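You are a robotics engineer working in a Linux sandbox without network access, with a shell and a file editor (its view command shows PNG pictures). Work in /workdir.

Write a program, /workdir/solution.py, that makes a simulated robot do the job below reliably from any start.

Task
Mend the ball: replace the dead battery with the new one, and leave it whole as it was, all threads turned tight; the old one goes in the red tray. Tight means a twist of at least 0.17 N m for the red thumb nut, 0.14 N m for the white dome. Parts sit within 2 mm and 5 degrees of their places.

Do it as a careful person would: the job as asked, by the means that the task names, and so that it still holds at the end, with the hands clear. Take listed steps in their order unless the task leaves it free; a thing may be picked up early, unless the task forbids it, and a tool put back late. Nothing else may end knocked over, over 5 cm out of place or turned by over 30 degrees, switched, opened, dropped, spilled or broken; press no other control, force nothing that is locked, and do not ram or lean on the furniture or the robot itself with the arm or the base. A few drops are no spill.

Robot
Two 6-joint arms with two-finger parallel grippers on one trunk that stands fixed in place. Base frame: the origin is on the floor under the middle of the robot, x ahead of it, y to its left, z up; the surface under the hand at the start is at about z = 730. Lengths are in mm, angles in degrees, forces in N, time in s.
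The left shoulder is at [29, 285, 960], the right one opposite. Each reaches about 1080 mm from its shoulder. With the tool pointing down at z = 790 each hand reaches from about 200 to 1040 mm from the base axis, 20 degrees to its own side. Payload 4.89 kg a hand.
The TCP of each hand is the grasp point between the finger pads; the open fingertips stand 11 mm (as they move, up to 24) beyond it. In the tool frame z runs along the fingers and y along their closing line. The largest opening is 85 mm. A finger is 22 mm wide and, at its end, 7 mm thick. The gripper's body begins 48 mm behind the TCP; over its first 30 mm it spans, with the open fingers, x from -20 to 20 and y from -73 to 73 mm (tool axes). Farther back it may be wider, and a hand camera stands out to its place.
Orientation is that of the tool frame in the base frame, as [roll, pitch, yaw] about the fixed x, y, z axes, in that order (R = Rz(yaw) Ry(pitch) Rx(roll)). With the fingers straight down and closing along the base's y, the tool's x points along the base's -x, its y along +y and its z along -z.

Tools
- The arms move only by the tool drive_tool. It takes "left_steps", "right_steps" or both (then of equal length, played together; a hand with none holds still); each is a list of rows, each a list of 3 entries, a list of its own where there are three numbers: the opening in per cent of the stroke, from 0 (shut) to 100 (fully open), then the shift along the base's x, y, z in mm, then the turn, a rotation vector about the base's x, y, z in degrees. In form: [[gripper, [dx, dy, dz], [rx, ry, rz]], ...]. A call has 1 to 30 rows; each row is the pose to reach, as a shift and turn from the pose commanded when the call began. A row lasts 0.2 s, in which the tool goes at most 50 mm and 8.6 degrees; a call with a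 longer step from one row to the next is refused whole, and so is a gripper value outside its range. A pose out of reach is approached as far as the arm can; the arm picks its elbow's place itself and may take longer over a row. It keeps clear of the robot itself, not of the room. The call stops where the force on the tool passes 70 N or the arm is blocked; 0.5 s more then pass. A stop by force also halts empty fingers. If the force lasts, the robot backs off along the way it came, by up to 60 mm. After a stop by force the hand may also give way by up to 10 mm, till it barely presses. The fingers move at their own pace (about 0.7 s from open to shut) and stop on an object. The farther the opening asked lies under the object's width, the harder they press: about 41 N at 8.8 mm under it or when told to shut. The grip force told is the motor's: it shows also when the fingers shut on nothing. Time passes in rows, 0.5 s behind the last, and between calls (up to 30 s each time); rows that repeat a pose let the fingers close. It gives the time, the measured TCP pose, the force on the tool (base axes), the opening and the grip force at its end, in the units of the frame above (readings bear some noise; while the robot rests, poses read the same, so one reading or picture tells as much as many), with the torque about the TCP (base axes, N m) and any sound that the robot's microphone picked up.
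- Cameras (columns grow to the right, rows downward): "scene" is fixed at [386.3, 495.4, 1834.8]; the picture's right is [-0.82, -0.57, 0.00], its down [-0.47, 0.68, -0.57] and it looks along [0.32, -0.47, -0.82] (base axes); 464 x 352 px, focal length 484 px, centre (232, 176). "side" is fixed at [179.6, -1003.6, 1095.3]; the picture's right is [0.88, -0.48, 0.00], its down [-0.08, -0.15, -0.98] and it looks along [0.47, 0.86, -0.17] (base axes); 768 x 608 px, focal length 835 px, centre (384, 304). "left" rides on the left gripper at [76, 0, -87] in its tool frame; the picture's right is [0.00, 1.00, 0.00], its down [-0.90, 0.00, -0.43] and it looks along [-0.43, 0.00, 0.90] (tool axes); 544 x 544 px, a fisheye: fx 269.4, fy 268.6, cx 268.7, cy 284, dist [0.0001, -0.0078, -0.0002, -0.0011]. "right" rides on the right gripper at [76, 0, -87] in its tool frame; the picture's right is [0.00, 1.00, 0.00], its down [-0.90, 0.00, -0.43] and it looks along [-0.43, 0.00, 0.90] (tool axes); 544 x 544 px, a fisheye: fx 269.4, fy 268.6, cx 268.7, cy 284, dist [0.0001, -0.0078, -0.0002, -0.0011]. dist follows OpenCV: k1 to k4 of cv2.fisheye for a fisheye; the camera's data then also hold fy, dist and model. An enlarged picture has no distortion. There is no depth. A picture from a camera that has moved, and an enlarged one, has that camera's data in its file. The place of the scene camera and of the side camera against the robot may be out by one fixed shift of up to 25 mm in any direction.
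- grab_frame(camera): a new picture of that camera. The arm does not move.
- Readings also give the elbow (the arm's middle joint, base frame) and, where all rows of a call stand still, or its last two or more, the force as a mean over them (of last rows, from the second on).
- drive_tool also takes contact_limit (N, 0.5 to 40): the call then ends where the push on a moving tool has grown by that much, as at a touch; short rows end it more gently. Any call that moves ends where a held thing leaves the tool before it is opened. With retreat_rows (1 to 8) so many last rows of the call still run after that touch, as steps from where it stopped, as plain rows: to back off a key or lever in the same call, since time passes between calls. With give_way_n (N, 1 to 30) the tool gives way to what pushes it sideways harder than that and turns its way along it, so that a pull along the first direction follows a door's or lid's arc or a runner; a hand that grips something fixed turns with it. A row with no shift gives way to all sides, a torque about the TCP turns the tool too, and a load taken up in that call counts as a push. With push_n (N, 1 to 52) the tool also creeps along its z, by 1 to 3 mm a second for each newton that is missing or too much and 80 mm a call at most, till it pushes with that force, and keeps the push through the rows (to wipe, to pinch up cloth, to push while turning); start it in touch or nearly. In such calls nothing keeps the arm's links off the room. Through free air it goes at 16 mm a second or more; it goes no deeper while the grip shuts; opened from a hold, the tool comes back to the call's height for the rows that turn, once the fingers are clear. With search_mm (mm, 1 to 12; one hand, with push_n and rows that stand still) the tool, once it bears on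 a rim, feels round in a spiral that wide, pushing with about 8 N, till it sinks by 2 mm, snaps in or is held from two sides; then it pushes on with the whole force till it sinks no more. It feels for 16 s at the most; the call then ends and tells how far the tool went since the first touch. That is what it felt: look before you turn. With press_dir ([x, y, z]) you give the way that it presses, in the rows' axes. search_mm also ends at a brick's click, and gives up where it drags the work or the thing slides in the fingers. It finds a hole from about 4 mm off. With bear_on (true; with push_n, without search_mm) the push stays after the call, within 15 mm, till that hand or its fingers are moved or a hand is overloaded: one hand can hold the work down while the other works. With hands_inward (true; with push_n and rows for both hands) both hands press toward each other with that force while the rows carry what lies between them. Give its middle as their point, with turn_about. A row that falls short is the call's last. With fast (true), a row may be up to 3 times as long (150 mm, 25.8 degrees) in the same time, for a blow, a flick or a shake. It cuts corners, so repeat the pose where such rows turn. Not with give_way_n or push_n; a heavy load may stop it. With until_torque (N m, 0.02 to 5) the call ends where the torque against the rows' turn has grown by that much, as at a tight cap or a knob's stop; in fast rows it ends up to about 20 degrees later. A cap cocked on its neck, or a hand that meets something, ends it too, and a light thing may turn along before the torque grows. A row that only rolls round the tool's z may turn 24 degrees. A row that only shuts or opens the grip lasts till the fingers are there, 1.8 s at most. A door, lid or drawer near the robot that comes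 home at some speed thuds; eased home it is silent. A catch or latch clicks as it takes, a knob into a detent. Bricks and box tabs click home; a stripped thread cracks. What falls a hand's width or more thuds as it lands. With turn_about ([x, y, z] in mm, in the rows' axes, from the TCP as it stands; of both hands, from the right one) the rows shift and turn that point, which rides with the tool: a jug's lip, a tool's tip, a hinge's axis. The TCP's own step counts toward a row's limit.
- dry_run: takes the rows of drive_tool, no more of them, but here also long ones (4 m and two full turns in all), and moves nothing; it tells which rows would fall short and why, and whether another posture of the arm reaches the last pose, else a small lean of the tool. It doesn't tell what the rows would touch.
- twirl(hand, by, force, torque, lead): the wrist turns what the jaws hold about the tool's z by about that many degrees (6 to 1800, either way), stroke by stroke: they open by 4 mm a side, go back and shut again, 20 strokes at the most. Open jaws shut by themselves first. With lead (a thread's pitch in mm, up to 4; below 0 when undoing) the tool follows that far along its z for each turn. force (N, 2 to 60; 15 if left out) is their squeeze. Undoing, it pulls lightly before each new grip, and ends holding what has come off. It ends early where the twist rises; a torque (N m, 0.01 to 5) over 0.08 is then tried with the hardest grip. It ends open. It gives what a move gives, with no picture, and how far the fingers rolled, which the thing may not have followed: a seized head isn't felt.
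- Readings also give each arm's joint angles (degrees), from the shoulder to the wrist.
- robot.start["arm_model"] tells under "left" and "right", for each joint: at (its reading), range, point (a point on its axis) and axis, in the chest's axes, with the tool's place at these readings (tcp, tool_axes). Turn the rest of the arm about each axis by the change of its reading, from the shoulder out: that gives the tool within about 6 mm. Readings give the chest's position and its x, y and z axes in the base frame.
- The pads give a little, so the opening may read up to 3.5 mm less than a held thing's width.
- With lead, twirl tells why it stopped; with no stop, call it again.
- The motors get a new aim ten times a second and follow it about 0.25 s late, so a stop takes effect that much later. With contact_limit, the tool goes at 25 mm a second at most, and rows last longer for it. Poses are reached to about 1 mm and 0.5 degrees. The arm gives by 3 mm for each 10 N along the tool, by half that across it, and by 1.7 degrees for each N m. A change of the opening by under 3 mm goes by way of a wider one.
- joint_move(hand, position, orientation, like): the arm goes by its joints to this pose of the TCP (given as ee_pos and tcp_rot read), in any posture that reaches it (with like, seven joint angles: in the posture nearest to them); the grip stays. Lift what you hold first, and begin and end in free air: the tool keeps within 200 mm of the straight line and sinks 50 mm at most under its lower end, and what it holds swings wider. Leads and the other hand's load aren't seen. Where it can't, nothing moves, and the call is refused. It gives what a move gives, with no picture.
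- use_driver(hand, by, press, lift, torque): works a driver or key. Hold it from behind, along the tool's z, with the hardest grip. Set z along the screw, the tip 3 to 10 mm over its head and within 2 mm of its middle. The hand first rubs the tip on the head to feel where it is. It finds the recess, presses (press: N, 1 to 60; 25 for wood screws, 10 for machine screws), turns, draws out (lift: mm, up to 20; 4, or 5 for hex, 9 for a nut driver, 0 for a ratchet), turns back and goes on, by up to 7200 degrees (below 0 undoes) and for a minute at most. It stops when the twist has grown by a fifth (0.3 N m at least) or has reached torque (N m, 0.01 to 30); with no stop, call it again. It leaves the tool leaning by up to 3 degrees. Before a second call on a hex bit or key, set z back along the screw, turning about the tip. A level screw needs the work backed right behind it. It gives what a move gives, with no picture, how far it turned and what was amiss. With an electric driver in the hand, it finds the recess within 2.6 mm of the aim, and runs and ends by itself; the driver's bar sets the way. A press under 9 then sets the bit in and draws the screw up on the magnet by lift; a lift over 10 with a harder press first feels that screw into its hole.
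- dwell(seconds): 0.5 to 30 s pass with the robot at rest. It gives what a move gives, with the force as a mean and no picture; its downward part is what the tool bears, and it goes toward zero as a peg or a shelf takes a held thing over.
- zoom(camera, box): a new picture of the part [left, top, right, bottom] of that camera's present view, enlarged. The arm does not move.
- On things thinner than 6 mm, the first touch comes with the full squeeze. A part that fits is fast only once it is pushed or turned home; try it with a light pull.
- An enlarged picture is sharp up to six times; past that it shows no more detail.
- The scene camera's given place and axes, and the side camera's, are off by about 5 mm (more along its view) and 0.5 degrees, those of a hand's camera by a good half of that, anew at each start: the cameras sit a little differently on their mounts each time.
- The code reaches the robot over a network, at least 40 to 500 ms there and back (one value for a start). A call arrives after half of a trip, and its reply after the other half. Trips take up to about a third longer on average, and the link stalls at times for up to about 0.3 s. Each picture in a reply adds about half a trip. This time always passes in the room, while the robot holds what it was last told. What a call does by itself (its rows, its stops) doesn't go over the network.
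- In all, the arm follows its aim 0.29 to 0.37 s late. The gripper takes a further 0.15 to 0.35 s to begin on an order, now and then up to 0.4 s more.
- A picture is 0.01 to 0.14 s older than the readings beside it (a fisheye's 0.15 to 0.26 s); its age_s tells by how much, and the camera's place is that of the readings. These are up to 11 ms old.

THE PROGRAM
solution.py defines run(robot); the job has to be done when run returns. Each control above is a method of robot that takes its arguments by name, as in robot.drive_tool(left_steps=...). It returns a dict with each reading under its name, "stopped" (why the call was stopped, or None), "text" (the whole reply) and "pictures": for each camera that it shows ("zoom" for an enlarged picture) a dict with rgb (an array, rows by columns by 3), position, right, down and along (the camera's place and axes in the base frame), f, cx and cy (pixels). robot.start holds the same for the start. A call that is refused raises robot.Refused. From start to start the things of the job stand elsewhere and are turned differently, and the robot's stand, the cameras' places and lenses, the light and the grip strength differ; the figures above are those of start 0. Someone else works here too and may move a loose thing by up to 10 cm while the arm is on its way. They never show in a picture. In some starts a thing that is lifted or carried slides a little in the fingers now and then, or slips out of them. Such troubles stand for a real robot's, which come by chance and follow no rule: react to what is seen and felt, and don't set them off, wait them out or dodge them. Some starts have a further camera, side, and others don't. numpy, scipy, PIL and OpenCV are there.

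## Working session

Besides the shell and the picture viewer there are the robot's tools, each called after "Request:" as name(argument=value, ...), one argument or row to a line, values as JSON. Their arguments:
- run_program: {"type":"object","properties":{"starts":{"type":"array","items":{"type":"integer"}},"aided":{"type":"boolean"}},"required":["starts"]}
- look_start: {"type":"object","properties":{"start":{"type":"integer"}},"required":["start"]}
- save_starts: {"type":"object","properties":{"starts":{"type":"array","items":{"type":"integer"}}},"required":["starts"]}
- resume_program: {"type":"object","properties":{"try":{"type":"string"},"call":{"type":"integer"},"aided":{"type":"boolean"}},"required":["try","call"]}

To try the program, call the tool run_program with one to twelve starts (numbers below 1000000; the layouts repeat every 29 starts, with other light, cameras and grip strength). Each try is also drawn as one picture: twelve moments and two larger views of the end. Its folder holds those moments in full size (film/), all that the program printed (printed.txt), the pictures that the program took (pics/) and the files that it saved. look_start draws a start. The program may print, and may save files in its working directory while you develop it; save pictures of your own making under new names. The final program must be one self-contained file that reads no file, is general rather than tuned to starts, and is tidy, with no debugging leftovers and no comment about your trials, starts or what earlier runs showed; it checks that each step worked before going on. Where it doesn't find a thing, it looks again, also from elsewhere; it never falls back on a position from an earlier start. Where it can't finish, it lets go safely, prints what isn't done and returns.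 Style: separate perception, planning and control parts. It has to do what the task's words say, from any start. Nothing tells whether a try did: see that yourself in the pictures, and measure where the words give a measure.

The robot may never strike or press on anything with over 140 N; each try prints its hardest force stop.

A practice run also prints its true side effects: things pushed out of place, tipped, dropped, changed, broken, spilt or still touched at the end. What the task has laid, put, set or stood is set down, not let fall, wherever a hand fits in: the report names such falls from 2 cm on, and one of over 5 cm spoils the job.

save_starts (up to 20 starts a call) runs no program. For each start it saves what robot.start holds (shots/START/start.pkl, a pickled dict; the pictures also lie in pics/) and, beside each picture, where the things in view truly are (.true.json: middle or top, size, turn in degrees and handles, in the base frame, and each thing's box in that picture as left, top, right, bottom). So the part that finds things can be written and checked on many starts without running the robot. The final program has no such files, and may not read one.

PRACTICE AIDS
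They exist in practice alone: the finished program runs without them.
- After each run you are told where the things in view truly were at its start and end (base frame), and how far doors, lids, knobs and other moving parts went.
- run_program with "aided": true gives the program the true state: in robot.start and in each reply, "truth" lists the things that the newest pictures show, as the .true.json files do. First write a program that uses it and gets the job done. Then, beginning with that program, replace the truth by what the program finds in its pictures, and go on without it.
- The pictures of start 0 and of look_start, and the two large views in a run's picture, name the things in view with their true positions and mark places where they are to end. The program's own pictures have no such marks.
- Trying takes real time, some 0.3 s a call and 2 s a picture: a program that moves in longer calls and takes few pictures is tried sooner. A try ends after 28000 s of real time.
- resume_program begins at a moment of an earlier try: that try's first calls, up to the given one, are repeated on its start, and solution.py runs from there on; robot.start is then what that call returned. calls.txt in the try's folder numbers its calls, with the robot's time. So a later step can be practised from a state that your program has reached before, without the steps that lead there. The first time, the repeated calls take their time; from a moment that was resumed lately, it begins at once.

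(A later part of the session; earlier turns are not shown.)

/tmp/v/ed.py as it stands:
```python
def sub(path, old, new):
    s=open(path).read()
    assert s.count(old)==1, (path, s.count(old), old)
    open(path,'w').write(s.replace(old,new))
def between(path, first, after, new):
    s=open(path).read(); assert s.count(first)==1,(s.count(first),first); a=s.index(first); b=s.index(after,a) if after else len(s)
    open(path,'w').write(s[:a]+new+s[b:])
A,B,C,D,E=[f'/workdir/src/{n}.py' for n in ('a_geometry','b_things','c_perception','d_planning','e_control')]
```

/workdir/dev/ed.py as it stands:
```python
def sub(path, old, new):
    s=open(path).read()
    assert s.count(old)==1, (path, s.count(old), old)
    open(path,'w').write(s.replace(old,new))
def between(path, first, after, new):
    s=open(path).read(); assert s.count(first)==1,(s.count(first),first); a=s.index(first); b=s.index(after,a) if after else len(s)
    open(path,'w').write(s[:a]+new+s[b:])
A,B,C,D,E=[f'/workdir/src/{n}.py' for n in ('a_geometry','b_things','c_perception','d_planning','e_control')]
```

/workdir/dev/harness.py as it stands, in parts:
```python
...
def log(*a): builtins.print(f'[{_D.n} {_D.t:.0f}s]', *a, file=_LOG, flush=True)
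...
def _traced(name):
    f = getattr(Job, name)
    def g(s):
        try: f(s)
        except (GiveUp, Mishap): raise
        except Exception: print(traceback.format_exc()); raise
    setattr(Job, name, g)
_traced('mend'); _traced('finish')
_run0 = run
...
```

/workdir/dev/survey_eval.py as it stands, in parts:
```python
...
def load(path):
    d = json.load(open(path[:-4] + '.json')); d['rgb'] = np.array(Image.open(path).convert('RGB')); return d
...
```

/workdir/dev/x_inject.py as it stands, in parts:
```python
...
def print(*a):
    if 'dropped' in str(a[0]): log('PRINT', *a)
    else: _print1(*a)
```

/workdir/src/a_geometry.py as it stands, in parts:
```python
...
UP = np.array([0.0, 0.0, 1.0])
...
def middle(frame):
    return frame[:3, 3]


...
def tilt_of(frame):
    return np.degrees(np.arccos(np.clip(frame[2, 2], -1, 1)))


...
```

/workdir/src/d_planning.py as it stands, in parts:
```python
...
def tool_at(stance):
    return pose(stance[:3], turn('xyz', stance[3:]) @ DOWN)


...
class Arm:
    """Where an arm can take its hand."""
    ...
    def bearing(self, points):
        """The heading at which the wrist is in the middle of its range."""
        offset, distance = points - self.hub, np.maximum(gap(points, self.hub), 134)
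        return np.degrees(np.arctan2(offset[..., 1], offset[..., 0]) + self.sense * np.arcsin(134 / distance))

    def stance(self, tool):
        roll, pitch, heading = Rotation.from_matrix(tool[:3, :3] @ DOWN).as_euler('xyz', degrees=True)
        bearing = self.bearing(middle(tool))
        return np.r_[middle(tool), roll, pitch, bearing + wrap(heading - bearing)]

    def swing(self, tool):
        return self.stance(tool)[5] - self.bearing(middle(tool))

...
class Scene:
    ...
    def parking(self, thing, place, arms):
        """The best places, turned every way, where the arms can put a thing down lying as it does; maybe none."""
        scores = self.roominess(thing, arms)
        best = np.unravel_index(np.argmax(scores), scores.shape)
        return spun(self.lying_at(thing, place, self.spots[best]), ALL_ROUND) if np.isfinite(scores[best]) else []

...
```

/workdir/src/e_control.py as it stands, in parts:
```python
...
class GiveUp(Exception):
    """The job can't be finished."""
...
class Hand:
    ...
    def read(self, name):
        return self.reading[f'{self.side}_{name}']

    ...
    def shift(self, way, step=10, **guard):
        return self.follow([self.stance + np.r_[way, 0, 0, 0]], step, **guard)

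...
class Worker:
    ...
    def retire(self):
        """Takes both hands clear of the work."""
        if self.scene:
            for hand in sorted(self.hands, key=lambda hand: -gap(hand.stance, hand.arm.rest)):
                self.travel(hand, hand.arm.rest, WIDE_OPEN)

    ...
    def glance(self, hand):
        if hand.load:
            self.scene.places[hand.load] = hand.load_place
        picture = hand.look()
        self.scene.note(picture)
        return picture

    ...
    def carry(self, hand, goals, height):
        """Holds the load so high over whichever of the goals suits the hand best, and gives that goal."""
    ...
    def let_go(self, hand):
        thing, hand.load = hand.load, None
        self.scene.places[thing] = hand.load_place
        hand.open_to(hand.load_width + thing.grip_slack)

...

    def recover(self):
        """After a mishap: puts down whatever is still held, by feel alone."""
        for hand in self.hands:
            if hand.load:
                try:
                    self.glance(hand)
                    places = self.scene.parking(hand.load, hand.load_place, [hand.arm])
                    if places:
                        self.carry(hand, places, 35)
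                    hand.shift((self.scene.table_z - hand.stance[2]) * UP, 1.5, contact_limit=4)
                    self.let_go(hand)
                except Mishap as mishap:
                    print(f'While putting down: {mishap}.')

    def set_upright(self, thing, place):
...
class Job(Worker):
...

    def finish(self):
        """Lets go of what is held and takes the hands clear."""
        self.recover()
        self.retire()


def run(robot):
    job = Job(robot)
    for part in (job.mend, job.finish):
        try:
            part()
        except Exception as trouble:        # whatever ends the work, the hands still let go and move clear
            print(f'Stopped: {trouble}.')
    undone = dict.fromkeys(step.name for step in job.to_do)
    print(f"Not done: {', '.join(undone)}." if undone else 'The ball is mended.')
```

```bash
cd /workdir && cat src/d_planning.py
```

```text
# ====================================================================================== planning
# A stance is a pose of the tool as six numbers: x, y, z, and roll, pitch and heading away from fingers-down.

DOWN = np.diag([-1.0, 1.0, -1.0])
NO_LEAN = (1, 1, 1, 0, 0, 1)
WIDE_OPEN = 85
CAMERA = np.array([76, 0, -87])
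ROW_TURN = 8
CELL_SIZE = 4
ALL_ROUND = range(0, 360, 15)
TOO_MUCH = 1e4
RIM_WIDTH = 7           # of the dome's curved wall between flat pads
PALM = np.r_[lattice((-20, 20), (-20, 0, 20), (-48,)), CAMERA + lattice(*[(-22, 0, 22)] * 3),       # with the wrist
             ring(42, -90, 12), ring(45, -145, 12), lattice((-50, 50), range(-150, 151, 50), (-200, -290))]

Grasp = namedtuple('Grasp', 'tool width oddness', defaults=[0])
Roll = namedtuple('Roll', 'before after width')


def tool_at(stance):
    return pose(stance[:3], turn('xyz', stance[3:]) @ DOWN)


def hand_body(opening):
    """Points all over the fingers, palm, camera and wrist, in the tool's frame."""
    fingers = [(x, side * y, fingertip(opening) - back)
               for x, side, back in lattice((-11, 0, 11), (-1, 1), (0, 8, 16, 25, 33, 48, 57, 70))
               for y in (opening / 2, finger_span(opening, back))]
    return np.r_[fingers, PALM]


def grasps(thing, place):
    """The ways to take a thing from above. The plain ones, square on and across its middle, have no oddness."""
    frame = level_frame(thing, place)
    on_edge = thing is NUT and abs(place[2, 2]) < 0.7
    all_round = thing.is_round and not on_edge
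    for angle in ALL_ROUND if all_round else range(0, 360, 180 if thing.handle else 90):
        square = frame @ pose(rotation=turn('z', angle))
        points = apply(np.linalg.inv(square) @ place, thing.solid)
        low, high = points.min(axis=0), points.max(axis=0)
        width, top = thing.handle or high[1] - low[1], 4 if on_edge else high[2]
        leeway = 6 if thing.is_round or thing.handle else high[0] - 5
        for share, pitch, less in lattice(np.arange(-3, 4) / 3, (0, 20, -20, 40, -40), (0, 4)):
            entry = square @ pose((share * leeway, 0, top), turn('y', pitch) @ DOWN)
            depth, lean = thing.grip_depth - less, np.radians(abs(pitch))
            oddness = 12 * abs(share) + abs(pitch) / 3 + 2 * less + 10 * (angle % 180 > 0 and not all_round)
            if top - depth * np.cos(lean) - 11 * np.sin(lean) > low[2] + 1.5:
                yield Grasp(entry @ pose(UP * (depth - fingertip(width))), width, oddness and oddness + 15)


def rim_grasps(place):
    """The ways to take the overturned dome: slantwise astride its wall, with the camera on the knob's side."""
    for way, side in itertools.product(range(0, 360, 10), (1, -1)):
        wall = place @ pose(-37 * UP, turn('xz', (7, way))) @ pose((0, 56, 0), turn('zy', (90 - 90 * side, -50 * side)))
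        yield Grasp(drawn_back(wall, fingertip(RIM_WIDTH) - 10), RIM_WIDTH, 181 - tilt_of(wall))


def receiving_grasp(arm, place):
    """The plain grasp on the knob of a dome that is held out, with the camera on top."""
    plain = (grasp for grasp in grasps(DOME, place) if not grasp.oddness)
    return min(plain, key=lambda grasp: arm.strain(grasp.tool) - apply(grasp.tool, CAMERA)[2])


def clearance(grasp, slack, points):
    """How near the open fingers come to any of the points on their way in; below zero where they would hit one."""
    x, y, z = apply(np.linalg.inv(grasp.tool), points).T
    back, aside = fingertip(grasp.width) - z, np.abs(y)
    outside = [np.abs(x) - 11, grasp.width / 2 - aside, aside - finger_span(grasp.width + slack, back), -back]
    return np.max(outside, axis=0).min()


def alike(tool, other):
    """Whether two poses put the fingers in about the same place."""
    return np.linalg.norm(middle(tool) - middle(other)) < 5 and np.abs(np.diag(tool.T @ other)[:3]).min() > 0.95


def quarter_rolls(thing, place):
    """The ways to roll a fallen thing a quarter turn toward upright: the tool's poses before and after, the width.

    The tool leans far over where the thing lies low, and a little the other way where it stands high.
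    """
    place = levelled(thing, place)
    corners, (along, _, top) = apply(place, thing.solid), place[:3, :3].T
    floor = corners[:, 2].min()
    turns = ALL_ROUND if thing.is_round else (0, 180)
    for axis in [np.cross(top, UP)] if top[2] > -0.7 else [turn('z', angle) @ along for angle in turns]:
        roll = Rotation.from_rotvec(90 * axis, degrees=True).as_matrix()
        after = resting_on(thing, pose(middle(place), roll @ place[:3, :3]), floor)
        pitches, side = ((60, -30), 90) if after[2, 3] > place[2, 3] else ((-30, 60), -90)
        offsets = 11 * np.abs(np.sin(np.radians(pitches))) + 1.5 + floor - (place[2, 3], after[2, 3])
        tips, width = middle(place) + offsets @ (UP, roll.T @ UP), np.ptp(corners @ axis)
        rotation = turn('yz', (pitches[0], np.degrees(np.arctan2(axis[1], axis[0])) + side)) @ DOWN
        tool = pose(tips - rotation[:, 2] * fingertip(width), rotation)
        yield Roll(tool, after @ np.linalg.inv(place) @ tool, width)


def spun(place, angles):
    """The place turned about the vertical through its middle by each of the angles."""
    return [pose(middle(place), turn('z', angle) @ place[:3, :3]) for angle in angles]


class Arm:
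    """Where an arm can take its hand."""

    def __init__(self, start, side):
        self.hub = np.add(start['chest position'], start['arm_model'][side]['point'][0])
        self.sense = np.sign(self.hub[1])
        self.rest = np.array([self.hub[0] + 450, self.hub[1], TABLE_Z + 290, 0, 0, 0])

    def slack(self, points, along=-UP):
        """How far inside the reach points lie, for fingers that point this way."""
        wrist = points - 242 * along
        bearing = np.radians(self.bearing(wrist))
        ahead = np.stack([np.cos(bearing), np.sin(bearing), 0 * bearing], axis=-1)
        link = np.cross(along, np.cross(UP, ahead))
        forearm = wrist - 100 * link / np.linalg.norm(link, axis=-1, keepdims=True) - self.hub
        return np.sqrt(815 ** 2 - forearm[..., 2] ** 2) - 2 - (forearm * ahead).sum(axis=-1)

    def tool_slack(self, tool):
        return self.slack(middle(tool), tool[:3, 2])

    def within_reach(self, stance):
        outward = (stance[:2] - self.hub[:2]) / gap(stance, self.hub)
        return np.r_[stance[:2] + outward * min(self.tool_slack(tool_at(stance)), 0), stance[2:]]

    def bearing(self, points):
        """The heading at which the wrist is in the middle of its range."""
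        offset, distance = points - self.hub, np.maximum(gap(points, self.hub), 134)
        return np.degrees(np.arctan2(offset[..., 1], offset[..., 0]) + self.sense * np.arcsin(134 / distance))

    def stance(self, tool):
        roll, pitch, heading = Rotation.from_matrix(tool[:3, :3] @ DOWN).as_euler('xyz', degrees=True)
        bearing = self.bearing(middle(tool))
        return np.r_[middle(tool), roll, pitch, bearing + wrap(heading - bearing)]

    def swing(self, tool):
        return self.stance(tool)[5] - self.bearing(middle(tool))

    def strain(self, tool):
        """How ill a pose suits the arm: a little by how far it turns the wrist, wholly if it is past a limit."""
        swing, lean = abs(self.swing(tool)), 180 - tilt_of(tool)
        return swing / 10 + TOO_MUCH * (swing + lean / 2 > 168 or self.tool_slack(tool) < 0)

    def rows(self, stances, step):
        """The stances after the first, with as many between them as keep each step short."""
        rows = []
        for start, end in itertools.pairwise(stances):
            count = int(max(np.linalg.norm((end - start)[:3]) / step, np.abs(end - start)[3:].sum() / ROW_TURN)) + 1
            rows += [self.within_reach(stance) for stance in np.linspace(start, end, count + 1)[1:]]
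        return rows


class Scene:
    """What is known of the table and the things on it, and the ways and places for a hand that follow from it."""

    def __init__(self, ball):
        self.ball = ball
        self.places, self.failed_grasps = {}, []
        xs, ys = np.arange(350, 1150, CELL_SIZE), np.arange(-600, 600, CELL_SIZE)
        self.spots = lattice(xs, ys, (0,)).reshape(len(xs), len(ys), 3)
        self.bare = np.zeros((len(xs), len(ys)), bool)      # where the table was empty when last seen
        self.ground = self.bare.copy()                      # where the table is known to be
        self.surroundings = np.zeros(self.bare.shape)       # the height to keep over all else

    @property
    def table_z(self):
        return self.ball[2, 3]

    def seat(self, thing):
        return self.ball @ pose(thing.seat)

    def turn_ball_to(self, deck):
        self.ball = pose(middle(self.ball), turn('z', yaw_of(deck)))

    def off_axis(self, place):
        return gap(middle(place), middle(self.ball))

    def is_in_ball(self, place):
        return self.off_axis(place) < BOWL_RADIUS and place[2, 3] > self.table_z + BOWL_FLOOR

    @property
    def has_deck_on(self):
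        return DECK in self.places and self.is_in_ball(self.places[DECK])

    def is_under_deck(self, thing, place):
        return (thing is NUT and self.has_deck_on and self.is_in_ball(place)
                and place[2, 3] < foot(DECK, self.places[DECK]))

    def lies_level(self, thing, place, height=0):
        return tilt_of(level_frame(thing, place)) < 5 and abs(foot(thing, place) - self.table_z - height) < 3

    def lies_free(self, thing, place):
        """Whether a thing lies on the table itself, on or over nothing else."""
        beneath = self.at(self.relief(without=thing), apply(place, thing.solid))
        return self.lies_level(thing, place) and not beneath.any()

    def at(self, grid, points):
        cells = np.rint((points[..., :2] - self.spots[0, 0, :2]) / CELL_SIZE).astype(int)
        cells = np.clip(cells, 0, np.array(grid.shape) - 1)
        return grid[cells[..., 0], cells[..., 1]]

    def footprint(self, corners):
        mask = np.zeros(self.bare.shape, np.uint8)
        cells = (corners[:, 1::-1] - self.spots[0, 0, 1::-1]) / CELL_SIZE
        return cv2.fillConvexPoly(mask, np.rint(hull(cells)).astype(np.int32), 1).astype(bool)

    def relief(self, without=None):
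        """The height over the table of the ball and the known things, cell by cell."""
        distance = gap(self.spots, middle(self.ball))
        layers = [(distance < radius) * height for radius, height in BALL_STEPS]
        for thing, place in self.places.items():
            if thing is not without:
                corners = apply(place, thing.solid)
                layers.append(self.footprint(corners) * (corners[:, 2].max() - self.table_z))
        return ndimage.grey_dilation(np.max(layers, axis=0), 3)

    def obstacles(self, without=None):
        return np.maximum(self.relief(without), self.surroundings)

    def headroom(self):
        """The heights for an empty hand to pass over: the obstacles, and the dome wherever it might be."""
        in_ball = gap(self.spots, middle(self.ball)) < BOWL_RADIUS
        return np.maximum(self.obstacles(), DOME.solid[:, 2].max() * 2 + in_ball * (DOME.seat[2] - 37))

    def depths(self, heights, points):
        """How deep points lie in a relief."""
        return self.table_z + self.at(heights, points) - points[..., 2]

    def note(self, picture):
        """Takes in where a wide picture shows the bare table."""
        spots, eye, relief = self.spots + UP * self.table_z, middle(picture.camera), self.relief()
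        pixels = picture.project(spots)
        seen = picture.shows(pixels, 5) & (gap(spots, eye) < 3 * (eye[2] - self.table_z))
        for height in range(6, min(int(eye[2] - self.table_z), 150), 9):
            seen &= self.depths(relief, spots + (eye - spots) * height / (eye[2] - self.table_z)) < 0
        bare = ndimage.binary_opening(sample(table_top(picture), pixels) > 0.5, iterations=2)
        self.bare[seen] = ndimage.binary_closing(bare, iterations=1)[seen]
        parts, _ = ndimage.label(self.ground | self.bare | (relief > 0))
        self.ground = ndimage.binary_fill_holes(parts == self.at(parts, middle(self.ball)))
        in_front = np.cumsum(self.ground, axis=0) == 0
        steep = np.minimum(3 * CELL_SIZE * ndimage.distance_transform_edt(~self.ground), 200)
        self.surroundings = np.where(in_front & self.ground.any(axis=0), 0, steep)

    def is_near(self, place):
        """Whether a place is over the job's own table."""
        return self.at(ndimage.binary_dilation(self.ground, iterations=5), middle(place))

    def touching(self, tool, body, heights):
        return np.maximum(self.depths(heights, apply(tool, body)), 0).sum()

    def failures(self, tool):
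        return sum(alike(tool, failed) for failed in self.failed_grasps)

    def best_grasp(self, arm, thing, place, goal):
        """The grasp that leaves the fingers room, hasn't failed, is least odd and suits the thing's goal too."""
        heights = self.obstacles(without=thing)
        in_seat = tilt_of(place) < 10 and np.linalg.norm(middle(place) - middle(self.seat(thing))) < thing.travel + 4
        clutter = np.concatenate([(self.spots + UP * (self.table_z + self.surroundings[..., None])).reshape(-1, 3),
                                  apply(self.ball, OPEN_BALL),
                                  *(apply(at, other.solid) for other, at in self.places.items() if other is not thing)])
        clutter = clutter[gap(clutter, middle(place)) < 90]
        moves = [np.eye(4)] if goal is None or thing.is_round else [np.eye(4), goal @ np.linalg.inv(place)]
        ways = rim_grasps(place) if is_overturned(thing, place) else grasps(thing, place)
        best, least = None, np.inf
        for grasp in sorted(ways, key=lambda grasp: grasp.oddness):
            if grasp.oddness >= least or (in_seat and grasp.oddness):
                break
            cost = (grasp.oddness + 15 * max(2.5 - clearance(grasp, thing.grip_slack, clutter), 0)
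                    + 50 * self.failures(grasp.tool)
                    + sum(arm.strain(move @ grasp.tool) + self.touching(move @ grasp.tool, PALM, heights)
                          for move in moves))
            best, least = (grasp, cost) if cost < least else (best, least)
        return best

    def approach(self, thing, grasp):
        """Where the hand starts to feel its way to a grasp: back along the fingers, till they are over all else."""
        body, heights = hand_body(grasp.width + thing.grip_slack), self.obstacles(without=thing)
        tools = [drawn_back(grasp.tool, thing.grip_depth + back) for back in range(14, 70, 6)]
        return min(tools, key=lambda tool: self.touching(tool, body, heights))

    def roll_effort(self, arm, roll, heights):
        """Zero for a roll that touches nothing, lies well within reach, leans across the arm and hasn't failed."""
        body, tools = hand_body(roll.width + 20), (roll.before, roll.after)
        return (sum(self.touching(tool, body, heights) + max(40 - arm.tool_slack(tool), 0) for tool in tools)
                + max(abs(abs(arm.swing(roll.before)) - 90) - 20, 0) + 50 * self.failures(roll.before))

    def route(self, start, goal, body, margin, heights, step):
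        """Stances that take a body up, over all on its way by a margin, and down to the goal; it turns upright."""
        line = [start]
        for one, other in itertools.pairwise((start, start * NO_LEAN, goal * NO_LEAN, goal)):
            count = int(max(gap(one, other) / step, np.abs(other - one)[3:].sum() / ROW_TURN)) + 1
            line = np.r_[line, np.linspace(one, other, 3 * count + 1)[1:]]
        lifts = [margin + self.depths(heights, apply(tool_at(stance), body)).max() for stance in line]
        floor = ndimage.maximum_filter1d(line[:, 2] + np.maximum(lifts, 0), 7)
        line[:, 2] = np.minimum(np.maximum.accumulate(floor), np.maximum.accumulate(floor[::-1])[::-1])
        return [*line[::3], goal]

    def over(self, arm, target, heading, back, height):
        """The stance so far back from and over a target, or as much higher as is clear."""
        stance = arm.within_reach(np.r_[target + turn('z', heading) @ (-back, 0, height), 0, 0, heading])
        body = apply(tool_at(stance), hand_body(WIDE_OPEN))
        stance[2] += max(self.depths(self.headroom(), body).max() + 18, 0)
        return arm.within_reach(stance)

    def offering(self, arm):
        """The stance in which a hand holds a thing out to the other, in free air between the ball and the robot."""
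        return np.array([self.ball[0, 3] - 100, 40 * arm.sense, self.table_z + 210, 0, 75, 90 * arm.sense])

    def views(self, arm, thing, place, rank):
        """Two stances, a quarter turn apart, with the clearest view of a thing, or with a view of lower rank."""
        heights, bearing = self.obstacles(without=thing), arm.bearing(middle(place))
        top = np.r_[place[:2, 3], apply(place, thing.solid)[:, 2].max()]
        swings = np.arange(-165, 166, 30)
        stances = [self.over(arm, top, bearing + swing, 25, 55) for swing in swings]
        costs = np.abs(swings) / 10.0
        for index, stance in enumerate(stances):
            sight = np.linspace(middle(place), apply(tool_at(stance), CAMERA), 25)
            costs[index] += stance[2] + gap(stance, top) + np.maximum(self.depths(heights, sight), 0).sum()
        first = np.roll(np.argsort(costs[:-3] + costs[3:]), -rank)[0]
        return sorted([stances[first], stances[first + 3]], key=lambda stance: -abs(stance[5] - bearing))

    def roominess(self, thing, arms):
        """A score for each cell as a place for the thing: free all round, near the ball, far from the table's edge."""
        free = self.bare & self.ground & (self.relief(without=thing) <= 0)
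        room = CELL_SIZE * ndimage.distance_transform_edt(free) - thing.radius
        inland = CELL_SIZE * np.cumsum(self.ground, axis=0) - thing.radius
        slack = np.min([arm.slack(self.spots + UP * (self.table_z + 130)) for arm in arms], axis=0)
        score = (np.minimum(room, 35) + 0.2 * np.minimum(inland, 100) - 0.08 * gap(self.spots, middle(self.ball))
                 + np.minimum(slack - 20, 0))
        return np.where((room > 6) & (slack > 0), score, -np.inf)

    def lying_at(self, thing, place, spot):
        return resting_on(thing, pose(spot, levelled(thing, place)[:3, :3]), self.table_z)

    def parking(self, thing, place, arms):
        """The best places, turned every way, where the arms can put a thing down lying as it does; maybe none."""
        scores = self.roominess(thing, arms)
        best = np.unravel_index(np.argmax(scores), scores.shape)
        return spun(self.lying_at(thing, place, self.spots[best]), ALL_ROUND) if np.isfinite(scores[best]) else []

    def rolling_places(self, thing, place, arm):
        """The places where the arm has the most room to roll the thing, lying as it does; maybe none."""
        scores = self.roominess(thing, [arm])[::4, ::4]
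        heights = ndimage.grey_dilation(self.obstacles(without=thing), 5)
        model = self.lying_at(thing, place, middle(place))
        roll, options = next(quarter_rolls(thing, model)), []
        for spot, score in zip(self.spots[::4, ::4][np.isfinite(scores)], scores[np.isfinite(scores)]):
            angles = arm.bearing(spot) + np.array([90, -90]) - arm.stance(roll.before)[5]
            for option in spun(self.lying_at(thing, place, spot), angles):
                move = option @ np.linalg.inv(model)
                effort = self.roll_effort(arm, Roll(move @ roll.before, move @ roll.after, roll.width), heights)
                options.append((effort - 0.1 * score, option))
        least = min((cost for cost, _ in options), default=0)
        return [option for cost, option in options if cost < least + 1]
```

```bash
cd /workdir && cat > /tmp/v/fore.py <<'EOF'
import re, glob, pickle, numpy as np
exec(''.join(open(f'/workdir/src/{n}.py').read() for n in ('a_geometry','b_things','c_perception','d_planning')))
np.set_printoptions(precision=1, suppress=True, linewidth=200)
st = pickle.load(open(sorted(glob.glob('/workdir/shots/*/start.pkl'))[0], 'rb'))
arms = {s: Arm(st, s) for s in ('left', 'right')}
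print({s: a.hub for s, a in arms.items()}, st['arm_model']['right']['range'])
def info(arm, stance):
    tool = tool_at(stance); along = tool[:3, 2]; wrist = middle(tool) - 242 * along
    b = np.radians(arm.bearing(wrist)); ahead = np.array([np.cos(b), np.sin(b), 0]); lift = np.cross(UP, ahead)
    link = np.cross(along, lift); n = np.linalg.norm(link)
    fore = wrist - 100 * link / n
    return fore[2] - 730, np.degrees(np.arcsin(n)), np.degrees(np.arctan2(along @ ahead, -along[2])), arm.swing(tool), 180 - tilt_of(tool)
rows = []
for f in sorted(glob.glob('/workdir/runs/*/log.txt')):
    L = open(f).read().split('\n'); side = 'right'
    for i, l in enumerate(L):
        m = re.search(r'\] ball \[.*?\] (left|right)', l)
        if m: side = m.group(1)
        for kind in ('TIP at', 'picked', 'offered', 'taken'):
            if kind in l:
                vs = [np.array(v.split(), float) for v in re.findall(r'\[([-\d. ]+)\]', l) if len(v.split()) == 6]
                if not vs: continue
                m = re.search(r'(left|right)', l); s = m.group(1) if m else side
                if kind == 'offered': giver = s
                if kind == 'taken': s = 'left' if giver == 'right' else 'right'
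                r = info(arms[s], vs[0])
                bad = [x[x.find(']')+1:][:90].strip() for x in L[i+1:i+5] if 'SHORT' in x or 'blocked' in x or 'passed its limit' in x][:1]
                if r[4] > 15: rows.append((r[0], f.split('/')[-2], kind, s, np.array(r), vs[0], bad))
for r in sorted(rows, key=lambda r: r[0])[:70]: print(*r[1:])
print(len(rows))
EOF
python /tmp/v/fore.py
```

```text
{'left': array([ 60.1, 420. , 960.1]), 'right': array([  60.1, -420. ,  960.1])} [[-170.0, 170.0], [-95.0, 112.0], [0.0, 0.0], [2.0, 164.0], [-66.0, 273.0], [-170.0, 170.0], [-175.0, 175.0]]
048_start150 TIP at left [ 58.1  25.1  55.2 129.6  76. ] [621.2 -35.6 811.7   0.   76.  101.2] ['STOP drive_tool stopped in row 8 (left hand): the arm was blocked (forearm on something']
048_start148 TIP at left [ 60.8  23.5  52.6 126.4  76. ] [693.5 -31.5 811.7   0.   76.  100.8] ['STOP drive_tool stopped in row 10 (left hand): the arm was blocked (forearm on somethin']
048_start151 TIP at left [ 67.3  20.7  46.9 123.7  76. ] [807.5 312.7 811.8   0.   76.  125.8] []
048_start155 TIP at right [ 84.9  16.9  33.6 119.7  76. ] [ 663.7 -150.4  811.7    0.    76.   132.1] ['SHORT [ 0.6  0.2 44.6  0.5  6.2  0.5] [ 663.7 -150.4  826.7    0.    76.   132.1]']
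044_start146 TIP at left [ 86.8  16.6  32.2 118.5  76. ] [780.4 287.7 811.5   0.   76.  118.6] []
017_start1 picked left [161.9  30.   -2.3 109.1  60. ] [636.1 151.4 767.   -0.1  60.   96.3] []
047_start144 picked left [165.9  75.4  48.7   0.1  50.3] [786.2 300.4 816.4  10.9 -49.4   1.2] []
044_start141 TIP at left [168.4  14.6 -16.3 102.1  76. ] [923.  477.1 811.8   0.   76.  114.8] ['SHORT [ 1.2  0.1 10.7  3.3  3.3  2.4] [923.  477.1 826.8   0.   76.  114.8]']
025_start101 picked left [172.8  30.9 -12.8 -99.   60. ] [ 676.4   43.9  759.6    0.    60.  -119.7] []
024_start11 picked left [183.8  31.3 -14.3  98.6  59.8] [673.1  54.4 767.4  -0.5  59.8  78.6] []
044_start144 TIP at left [ 188.8   16.1  -29.1 -102.2   76. ] [ 681.4  181.9  811.6    0.    76.  -111.5] ['SHORT [2.6 0.7 1.1 0.2 0.  0.2] [ 509.9  420.  1020.     0.     0.     0. ]']
044_start143 TIP at right [196.7  17.  -34.3 101.3  76. ] [603.5 -96.7 811.7   0.   76.  119.8] []
042_start130 picked left [197.8  34.9 -29.2 -88.1  60. ] [ 680.9  130.4  758.    -0.2   60.  -101.8] []
025_start105 picked left [197.9  35.  -29.4 -87.5  60. ] [ 595.8  -12.7  757.9    0.1   60.  -115.2] []
025_start101 picked left [199.6  35.4 -30.4  88.4  60. ] [704.1 254.2 757.9  -0.   60.   85.6] []
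042_start210 picked right [200.7  35.5 -30.9 -87.9  60.1] [ 660.5 -125.4  758.7    0.1   60.1  -73.3] []
033_start115 picked left [200.8  35.2 -29.7  87.4  60. ] [665.2  32.4 760.2  -0.1  60.   65.5] []
025_start104 picked left [205.5  37.2 -34.1  87.7  60. ] [624.4 253.7 758.4   0.1  60.   84.4] []
016_start1 picked left [207.   35.2 -29.8 -88.8  60. ] [ 620.1  128.9  766.4    0.    60.  -104. ] []
016_start1 picked left [208.   35.3 -30.  -88.6  60. ] [ 620.3  129.5  767.     0.    60.  -103.7] []
016_start1 picked left [208.7  35.5 -30.8  89.4  60.1] [623.4 145.7 766.9  -0.1  60.1  75.8] []
024_start1 picked left [215.   37.1 -34.1  84.6  60. ] [658.7 178.  768.   -0.7  60.   74.6] []
044_start142 TIP at right [222.8  25.4 -55.6  86.9  76. ] [658.  -80.4 811.7   0.   76.  105.3] ['SHORT [1.9 0.2 3.  0.1 0.2 0.3] [ 510.  -419.9 1020.     0.     0.     0. ]']
017_start1 picked left [242.8  60.2   4.4 -70.8  30.1] [632.8 152.9 771.2   0.  -30.1 -83.6] []
025_start104 picked left [247.2  75.   34.1  18.8  36.9] [737.7  40.4 839.8   1.2 -36.9  -0.5] []
025_start101 picked left [249.8  60.1  -0.6  81.3  29.9] [675.5  48.4 769.   -0.  -29.9  60.9] []
042_start136 picked left [252.2  89.8  20.1   0.7  20.1] [987.6 340.4 789.3  -0.1 -20.1   4.1] []
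033_start113 picked right [256.3  87.   22.4  -6.9  22.6] [ 729.2 -207.   801.     0.   -22.6   -0.2] []
016_start1 picked left [260.   60.8  -6.7 -90.5  29.9] [ 624.3  148.4  768.5   -0.   -29.9 -103.8] []
016_start1 picked left [260.5  60.8  -6.9 -90.8  29.9] [ 624.7  149.3  768.6    0.   -29.9 -104.1] []
016_start1 picked left [260.5  60.7  -6.6 -90.2  30. ] [ 624.2  147.8  769.4    0.   -30.  -103.6] []
033_start116 picked right [260.8  71.   17.2 -44.5  25.4] [ 738.7 -113.1  801.7    0.5  -25.4  -30.5] []
025_start108 picked right [261.4  60.8  -7.2  91.8  30. ] [615.  -61.1 769.2   0.1 -30.  113. ] []
025_start107 picked left [261.6  60.8  -7.1 -92.2  30. ] [ 662.3   80.2  769.7   -0.   -30.  -110.5] []
033_start115 picked left [261.7  61.   -7.4 -92.4  29.9] [ 660.5  127.4  769.    -0.1  -29.9 -106.8] []
024_start11 picked left [262.1  60.6  -6.3  91.6  30. ] [664.2  24.4 771.5  -0.  -30.   69.1] []
048_start154 offered left [264.9  15.    4.2 111.1  75. ] [670.8  40.2 939.6  -0.   75.   90. ] ['SHORT [0.  3.  0.3 0.1 0.  0.4] [ 525.2  390.3 1014.     0.     7.1    8.6]']
048_start150 offered left [265.1  15.    4.3 111.2  75. ] [671.2  40.  939.9   0.1  75.   90.1] ['SHORT [0.8 0.6 2.6 0.2 0.  0.2] [719.5 -66.1 994.9   9.2  59.6 -85. ]']
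048_start156 offered left [265.2  15.    4.  109.9  75. ] [721.1  39.8 939.5   0.1  75.   90.1] []
048_start149 offered left [265.2  15.    4.  108.7  75. ] [771.   40.  939.6  -0.   75.   90.1] []
047_start144 offered left [265.4  15.    4.  109.8  75. ] [720.9  39.9 939.7  -0.   75.   90. ] []
048_start152 offered left [265.4  15.    4.  109.6  75. ] [721.1  39.9 939.8  -0.2  75.   89.8] []
045_start142 offered right [ 265.5   15.     3.9 -109.8   75. ] [720.8 -40.1 939.7  -0.   75.  -90. ] []
048_start151 offered left [266.   15.1   3.9 109.9  74.9] [721.1  40.  939.8   0.1  74.9  90.1] []
048_start153 offered left [266.   15.1   3.9 111.1  74.9] [670.9  40.  939.8  -0.   74.9  89.9] []
040_start127 picked left [299.2  48.3  -2.8  -4.   41.8] [793.4 288.8 843.9 -40.3 -12.1  -3.8] []
048_start154 taken right [338.1  32.2  19.9 -88.7  59.9] [716.9 -42.9 981.   25.5  56.3 -69. ] ['SHORT [0.  3.  0.3 0.1 0.  0.4] [ 525.2  390.3 1014.     0.     7.1    8.6]']
048_start156 taken right [343.9  32.8  18.6 -99.9  59.1] [768.8 -42.9 981.7  14.5  58.  -81.5] []
048_start150 taken right [ 346.8   31.1   14.8 -104.5   60. ] [721.6 -42.4 981.5   9.3  59.6 -84.9] []
048_start151 taken right [350.9  32.2  15.  -93.8  59. ] [770.8 -44.9 982.2  17.7  57.3 -75.6] []
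025_start108 picked right [354.3  71.1   5.2  70.8  19.6] [766.8 -39.4 865.5  -0.5 -19.6  89.5] []
025_start105 picked left [368.8  83.6 -19.2  19.8  20.2] [747.9  39.8 838.8  -0.4  20.2   0.7] ['SHORT [0.3 0.9 2.7 0.  0.2 0. ] [ 610.7   32.   832.6    0.     0.  -100.8]']
025_start101 picked right [373.3  89.2 -16.8 -23.9  16.8] [788.8  -9.8 842.7  -7.5  15.1  -3.7] []
025_start104 picked left [386.5  74.    5.4   5.1  16.9] [767.3  73.1 894.4 -16.   -5.4 -11.2] []
048_start153 taken right [389.5  30.3 -10.2 -77.4  60.2] [624.5 -43.6 981.7  22.1  57.6 -55.1] []
045_start142 taken left [393.5  32.2  -6.9  97.   58. ] [673.1  41.2 983.4  -5.1  57.9  76. ] []
047_start144 taken right [395.1  32.9  -6.  -92.8  57.3] [673.1 -43.1 984.    8.9  56.9 -71.9] []
048_start152 taken right [396.6  31.7  -9.7 -83.   58.8] [675.5 -45.  984.3  15.7  57.4 -62.4] []
048_start149 taken right [397.2  30.7 -14.  -82.4  60.3] [727.  -43.1 982.9  13.7  59.3 -63. ] []
59/tmp/v/fore.py:12: RuntimeWarning: invalid value encountered in arcsin
  return fore[2] - 730, np.degrees(np.arcsin(n)), np.degrees(np.arctan2(along @ ahead, -along[2])), arm.swing(tool), 180 - tilt_of(tool)
```

View /workdir/runs/048_start155/film/09_198s.png

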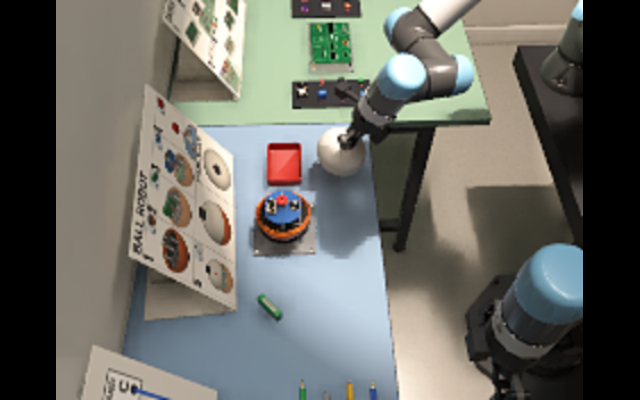

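```bash
cd /workdir && python - <<'EOF'
exec(open('/workdir/dev/ed.py').read())
sub(E, '''    def recover(self):
        """After a mishap: puts down whatever is still held, by feel alone."""
        for hand in self.hands:
            if hand.load:
                try:
                    self.glance(hand)
                    places = self.scene.parking(hand.load, hand.load_place, [hand.arm])
                    if places:
                        self.carry(hand, places, 35)
                    hand.shift((self.scene.table_z - hand.stance[2]) * UP, 1.5, contact_limit=4)
                    self.let_go(hand)
                except Mishap as mishap:
                    print(f'While putting down: {mishap}.')
''', '''    def unload(self, hand):
        """Sets the load down on a free part of the table, by feel alone."""
        self.glance(hand)
        places = self.scene.parking(hand.load, hand.load_place, [hand.arm])
        if places:
            self.carry(hand, places, 35)
        hand.shift((self.scene.table_z - hand.stance[2]) * UP, 1.5, contact_limit=4)
        self.let_go(hand)

    def recover(self):
        """After a mishap: puts down whatever is still held."""
        for hand in self.hands * 3:
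            try:
                if hand.load:
                    self.unload(hand)
            except Mishap as mishap:
                print(f'While putting down: {mishap}.')
        if any(hand.load for hand in self.hands):
            raise GiveUp("what is held can't be put down")
''')
sub(E, '''
    def finish(self):
        """Lets go of what is held and takes the hands clear."""
        self.recover()
        self.retire()
''', '')
sub(E, 'for part in (job.mend, job.finish):', 'for part in (job.mend, job.recover, job.retire):')
sub('/workdir/dev/harness.py', "_traced('mend'); _traced('finish')", "_traced('mend'); _traced('retire')")
EOF
tail -32 src/e_control.py; cat dev/x_inject.py; cat /tmp/v/opt.py; cat dev/build.sh
```

```text
            seat = self.carry(hand, spun(seat, ALL_ROUND if thing.is_round else (0,)), thing.entry + 6)
            for x, y, yaw in WIGGLES:
                if self.lower(hand, seat @ pose((x, y, 0), turn('z', yaw)), thing.entry) < 2:
                    self.let_go(hand)
                    return
                hand.move(raised(seat, thing.entry) @ np.linalg.inv(hand.grip), 3)
            raise Mishap(f"the {thing.name} doesn't go in")

    def tighten(self, thing, place):
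        hand = self.hand_for(place)
        place = pose(np.r_[self.scene.ball[:2, 3], place[2, 3]])
        grasp = self.plan_grasp(hand, thing, place)
        self.enclose(hand, thing, place, grasp)
        snug = 'torque asked for' in hand.twirl(by=1440, force=20, lead=thing.pitch, torque=SNUG)
        twist = hand.wring(thing.tight + TIGHTER) if snug else 0
        hand.open_to(grasp.width + thing.grip_slack)
        self.scene.places[thing] = self.scene.seat(thing)
        if twist < thing.tight + TIGHTER:
            raise Mishap(f"the {thing.name} didn't come tight")
        print(f'The {thing.name} is turned tight with {twist:.2f} N m.')
        self.tightened.add(thing)


def run(robot):
    job = Job(robot)
    for part in (job.mend, job.recover, job.retire):
        try:
            part()
        except Exception as trouble:        # whatever ends the work, the hands still let go and move clear
            print(f'Stopped: {trouble}.')
    undone = dict.fromkeys(step.name for step in job.to_do)
    print(f"Not done: {', '.join(undone)}." if undone else 'The ball is mended.')

# ---- experiment: let loads fall at random points of their carries
class _I: rng = None; left = 4; p = 0.42; over_ball = True; done = set(); only = None; dome_data = True; zone = (0, 55)
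_follow0 = Hand.follow
_travel0 = Worker.travel
def _travel1(s, hand, stance, opening=None):
    hand.inject = bool(hand.load)
    try: _travel0(s, hand, stance, opening)
    finally: hand.inject = False
Worker.travel = _travel1
def _follow1(h, stances, step, **guard):
    if _I.rng is None: _I.rng = np.random.default_rng(int(abs(h.robot.start['left_ee_pos'][0] * 1000 + h.robot.start['left_ft_force'][0] * 77 + h.robot.start['right_ft_force'][1] * 700)))
    if h.load and getattr(h, 'inject', False) and _I.left and (not _I.only or h.load in _I.only):
        key = (h.load.name, len(_D.job.to_do) > 5); sc = _D.job.scene
        rows = h.arm.rows([h.stance, *stances], step); rows += rows[-1:] * 3
        off = [sc.off_axis(tool_at(r) @ h.grip) for r in rows]
        ok = [k for k in range(len(rows) - 3) if not _I.over_ball or _I.zone[0] <= off[k + 2] < _I.zone[1]]
        if ok and key not in _I.done:
            _I.done.add(key)
            if _I.rng.random() < _I.p:
                k = _I.rng.choice(ok); _I.left -= 1; thing = h.load
                todo = rows[:k]
                while todo:
                    leg = list(itertools.takewhile(lambda row: np.abs(row - h.stance)[3:].sum() < 150, todo[:30])); todo = todo[len(leg):]; h.drive(leg, {})
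                h.load = None; h.opening = h.load_width + 14
                log('INJECT', thing.name, 'at', middle(tool_at(rows[k + 2]) @ h.grip) - middle(sc.ball))
                h.drive(rows[k:k + 4] + rows[k + 3:k + 4] * 3, {})
                if thing is DOME and _I.dome_data:
                    h.inject = False; h.shift(70 * UP); h.look(); old = sc.places[DOME]
                    sc.places[DOME] = pose(_D.truth['white dome']['centre']); _D.job.inspect(DOME, sc.places[DOME], 0); sc.places[DOME] = old
                raise Mishap('dropped ' + thing.name)
    return _follow0(h, stances, step, **guard)
Hand.follow = _follow1
_print1 = print
def print(*a):
    if 'dropped' in str(a[0]): log('PRINT', *a)
    else: _print1(*a)
_init0 = Job.__init__
def _init1(s, robot):
    _init0(s, robot); st = robot.start
    rng = np.random.default_rng(int(abs(st['right_ee_pos'][0] * 1000 + st['left_ft_force'][1] * 770 + st['right_ft_force'][2] * 70)))
    _T.natural = rng.random() > 0.3
    _I.only, _I.p, _I.left, _I.dome_data, _I.zone = (DOME,), 1, int(_T.natural), False, (30, 105)
    log('MODE', 'drop' if _T.natural else 'tip')
Job.__init__ = _init1
def _stop(s): raise GiveUp('step done')
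Job.look_inside = _stop
#!/bin/sh
# build.sh [dev [extra files]]: solution.py from src/*.py, with the logging harness if dev
cd /workdir; cat src/*.py > solution.py
if [ "$1" = dev ]; then shift; cat dev/harness.py "$@" >> solution.py; fi
python -m py_compile solution.py && wc -l solution.py
```

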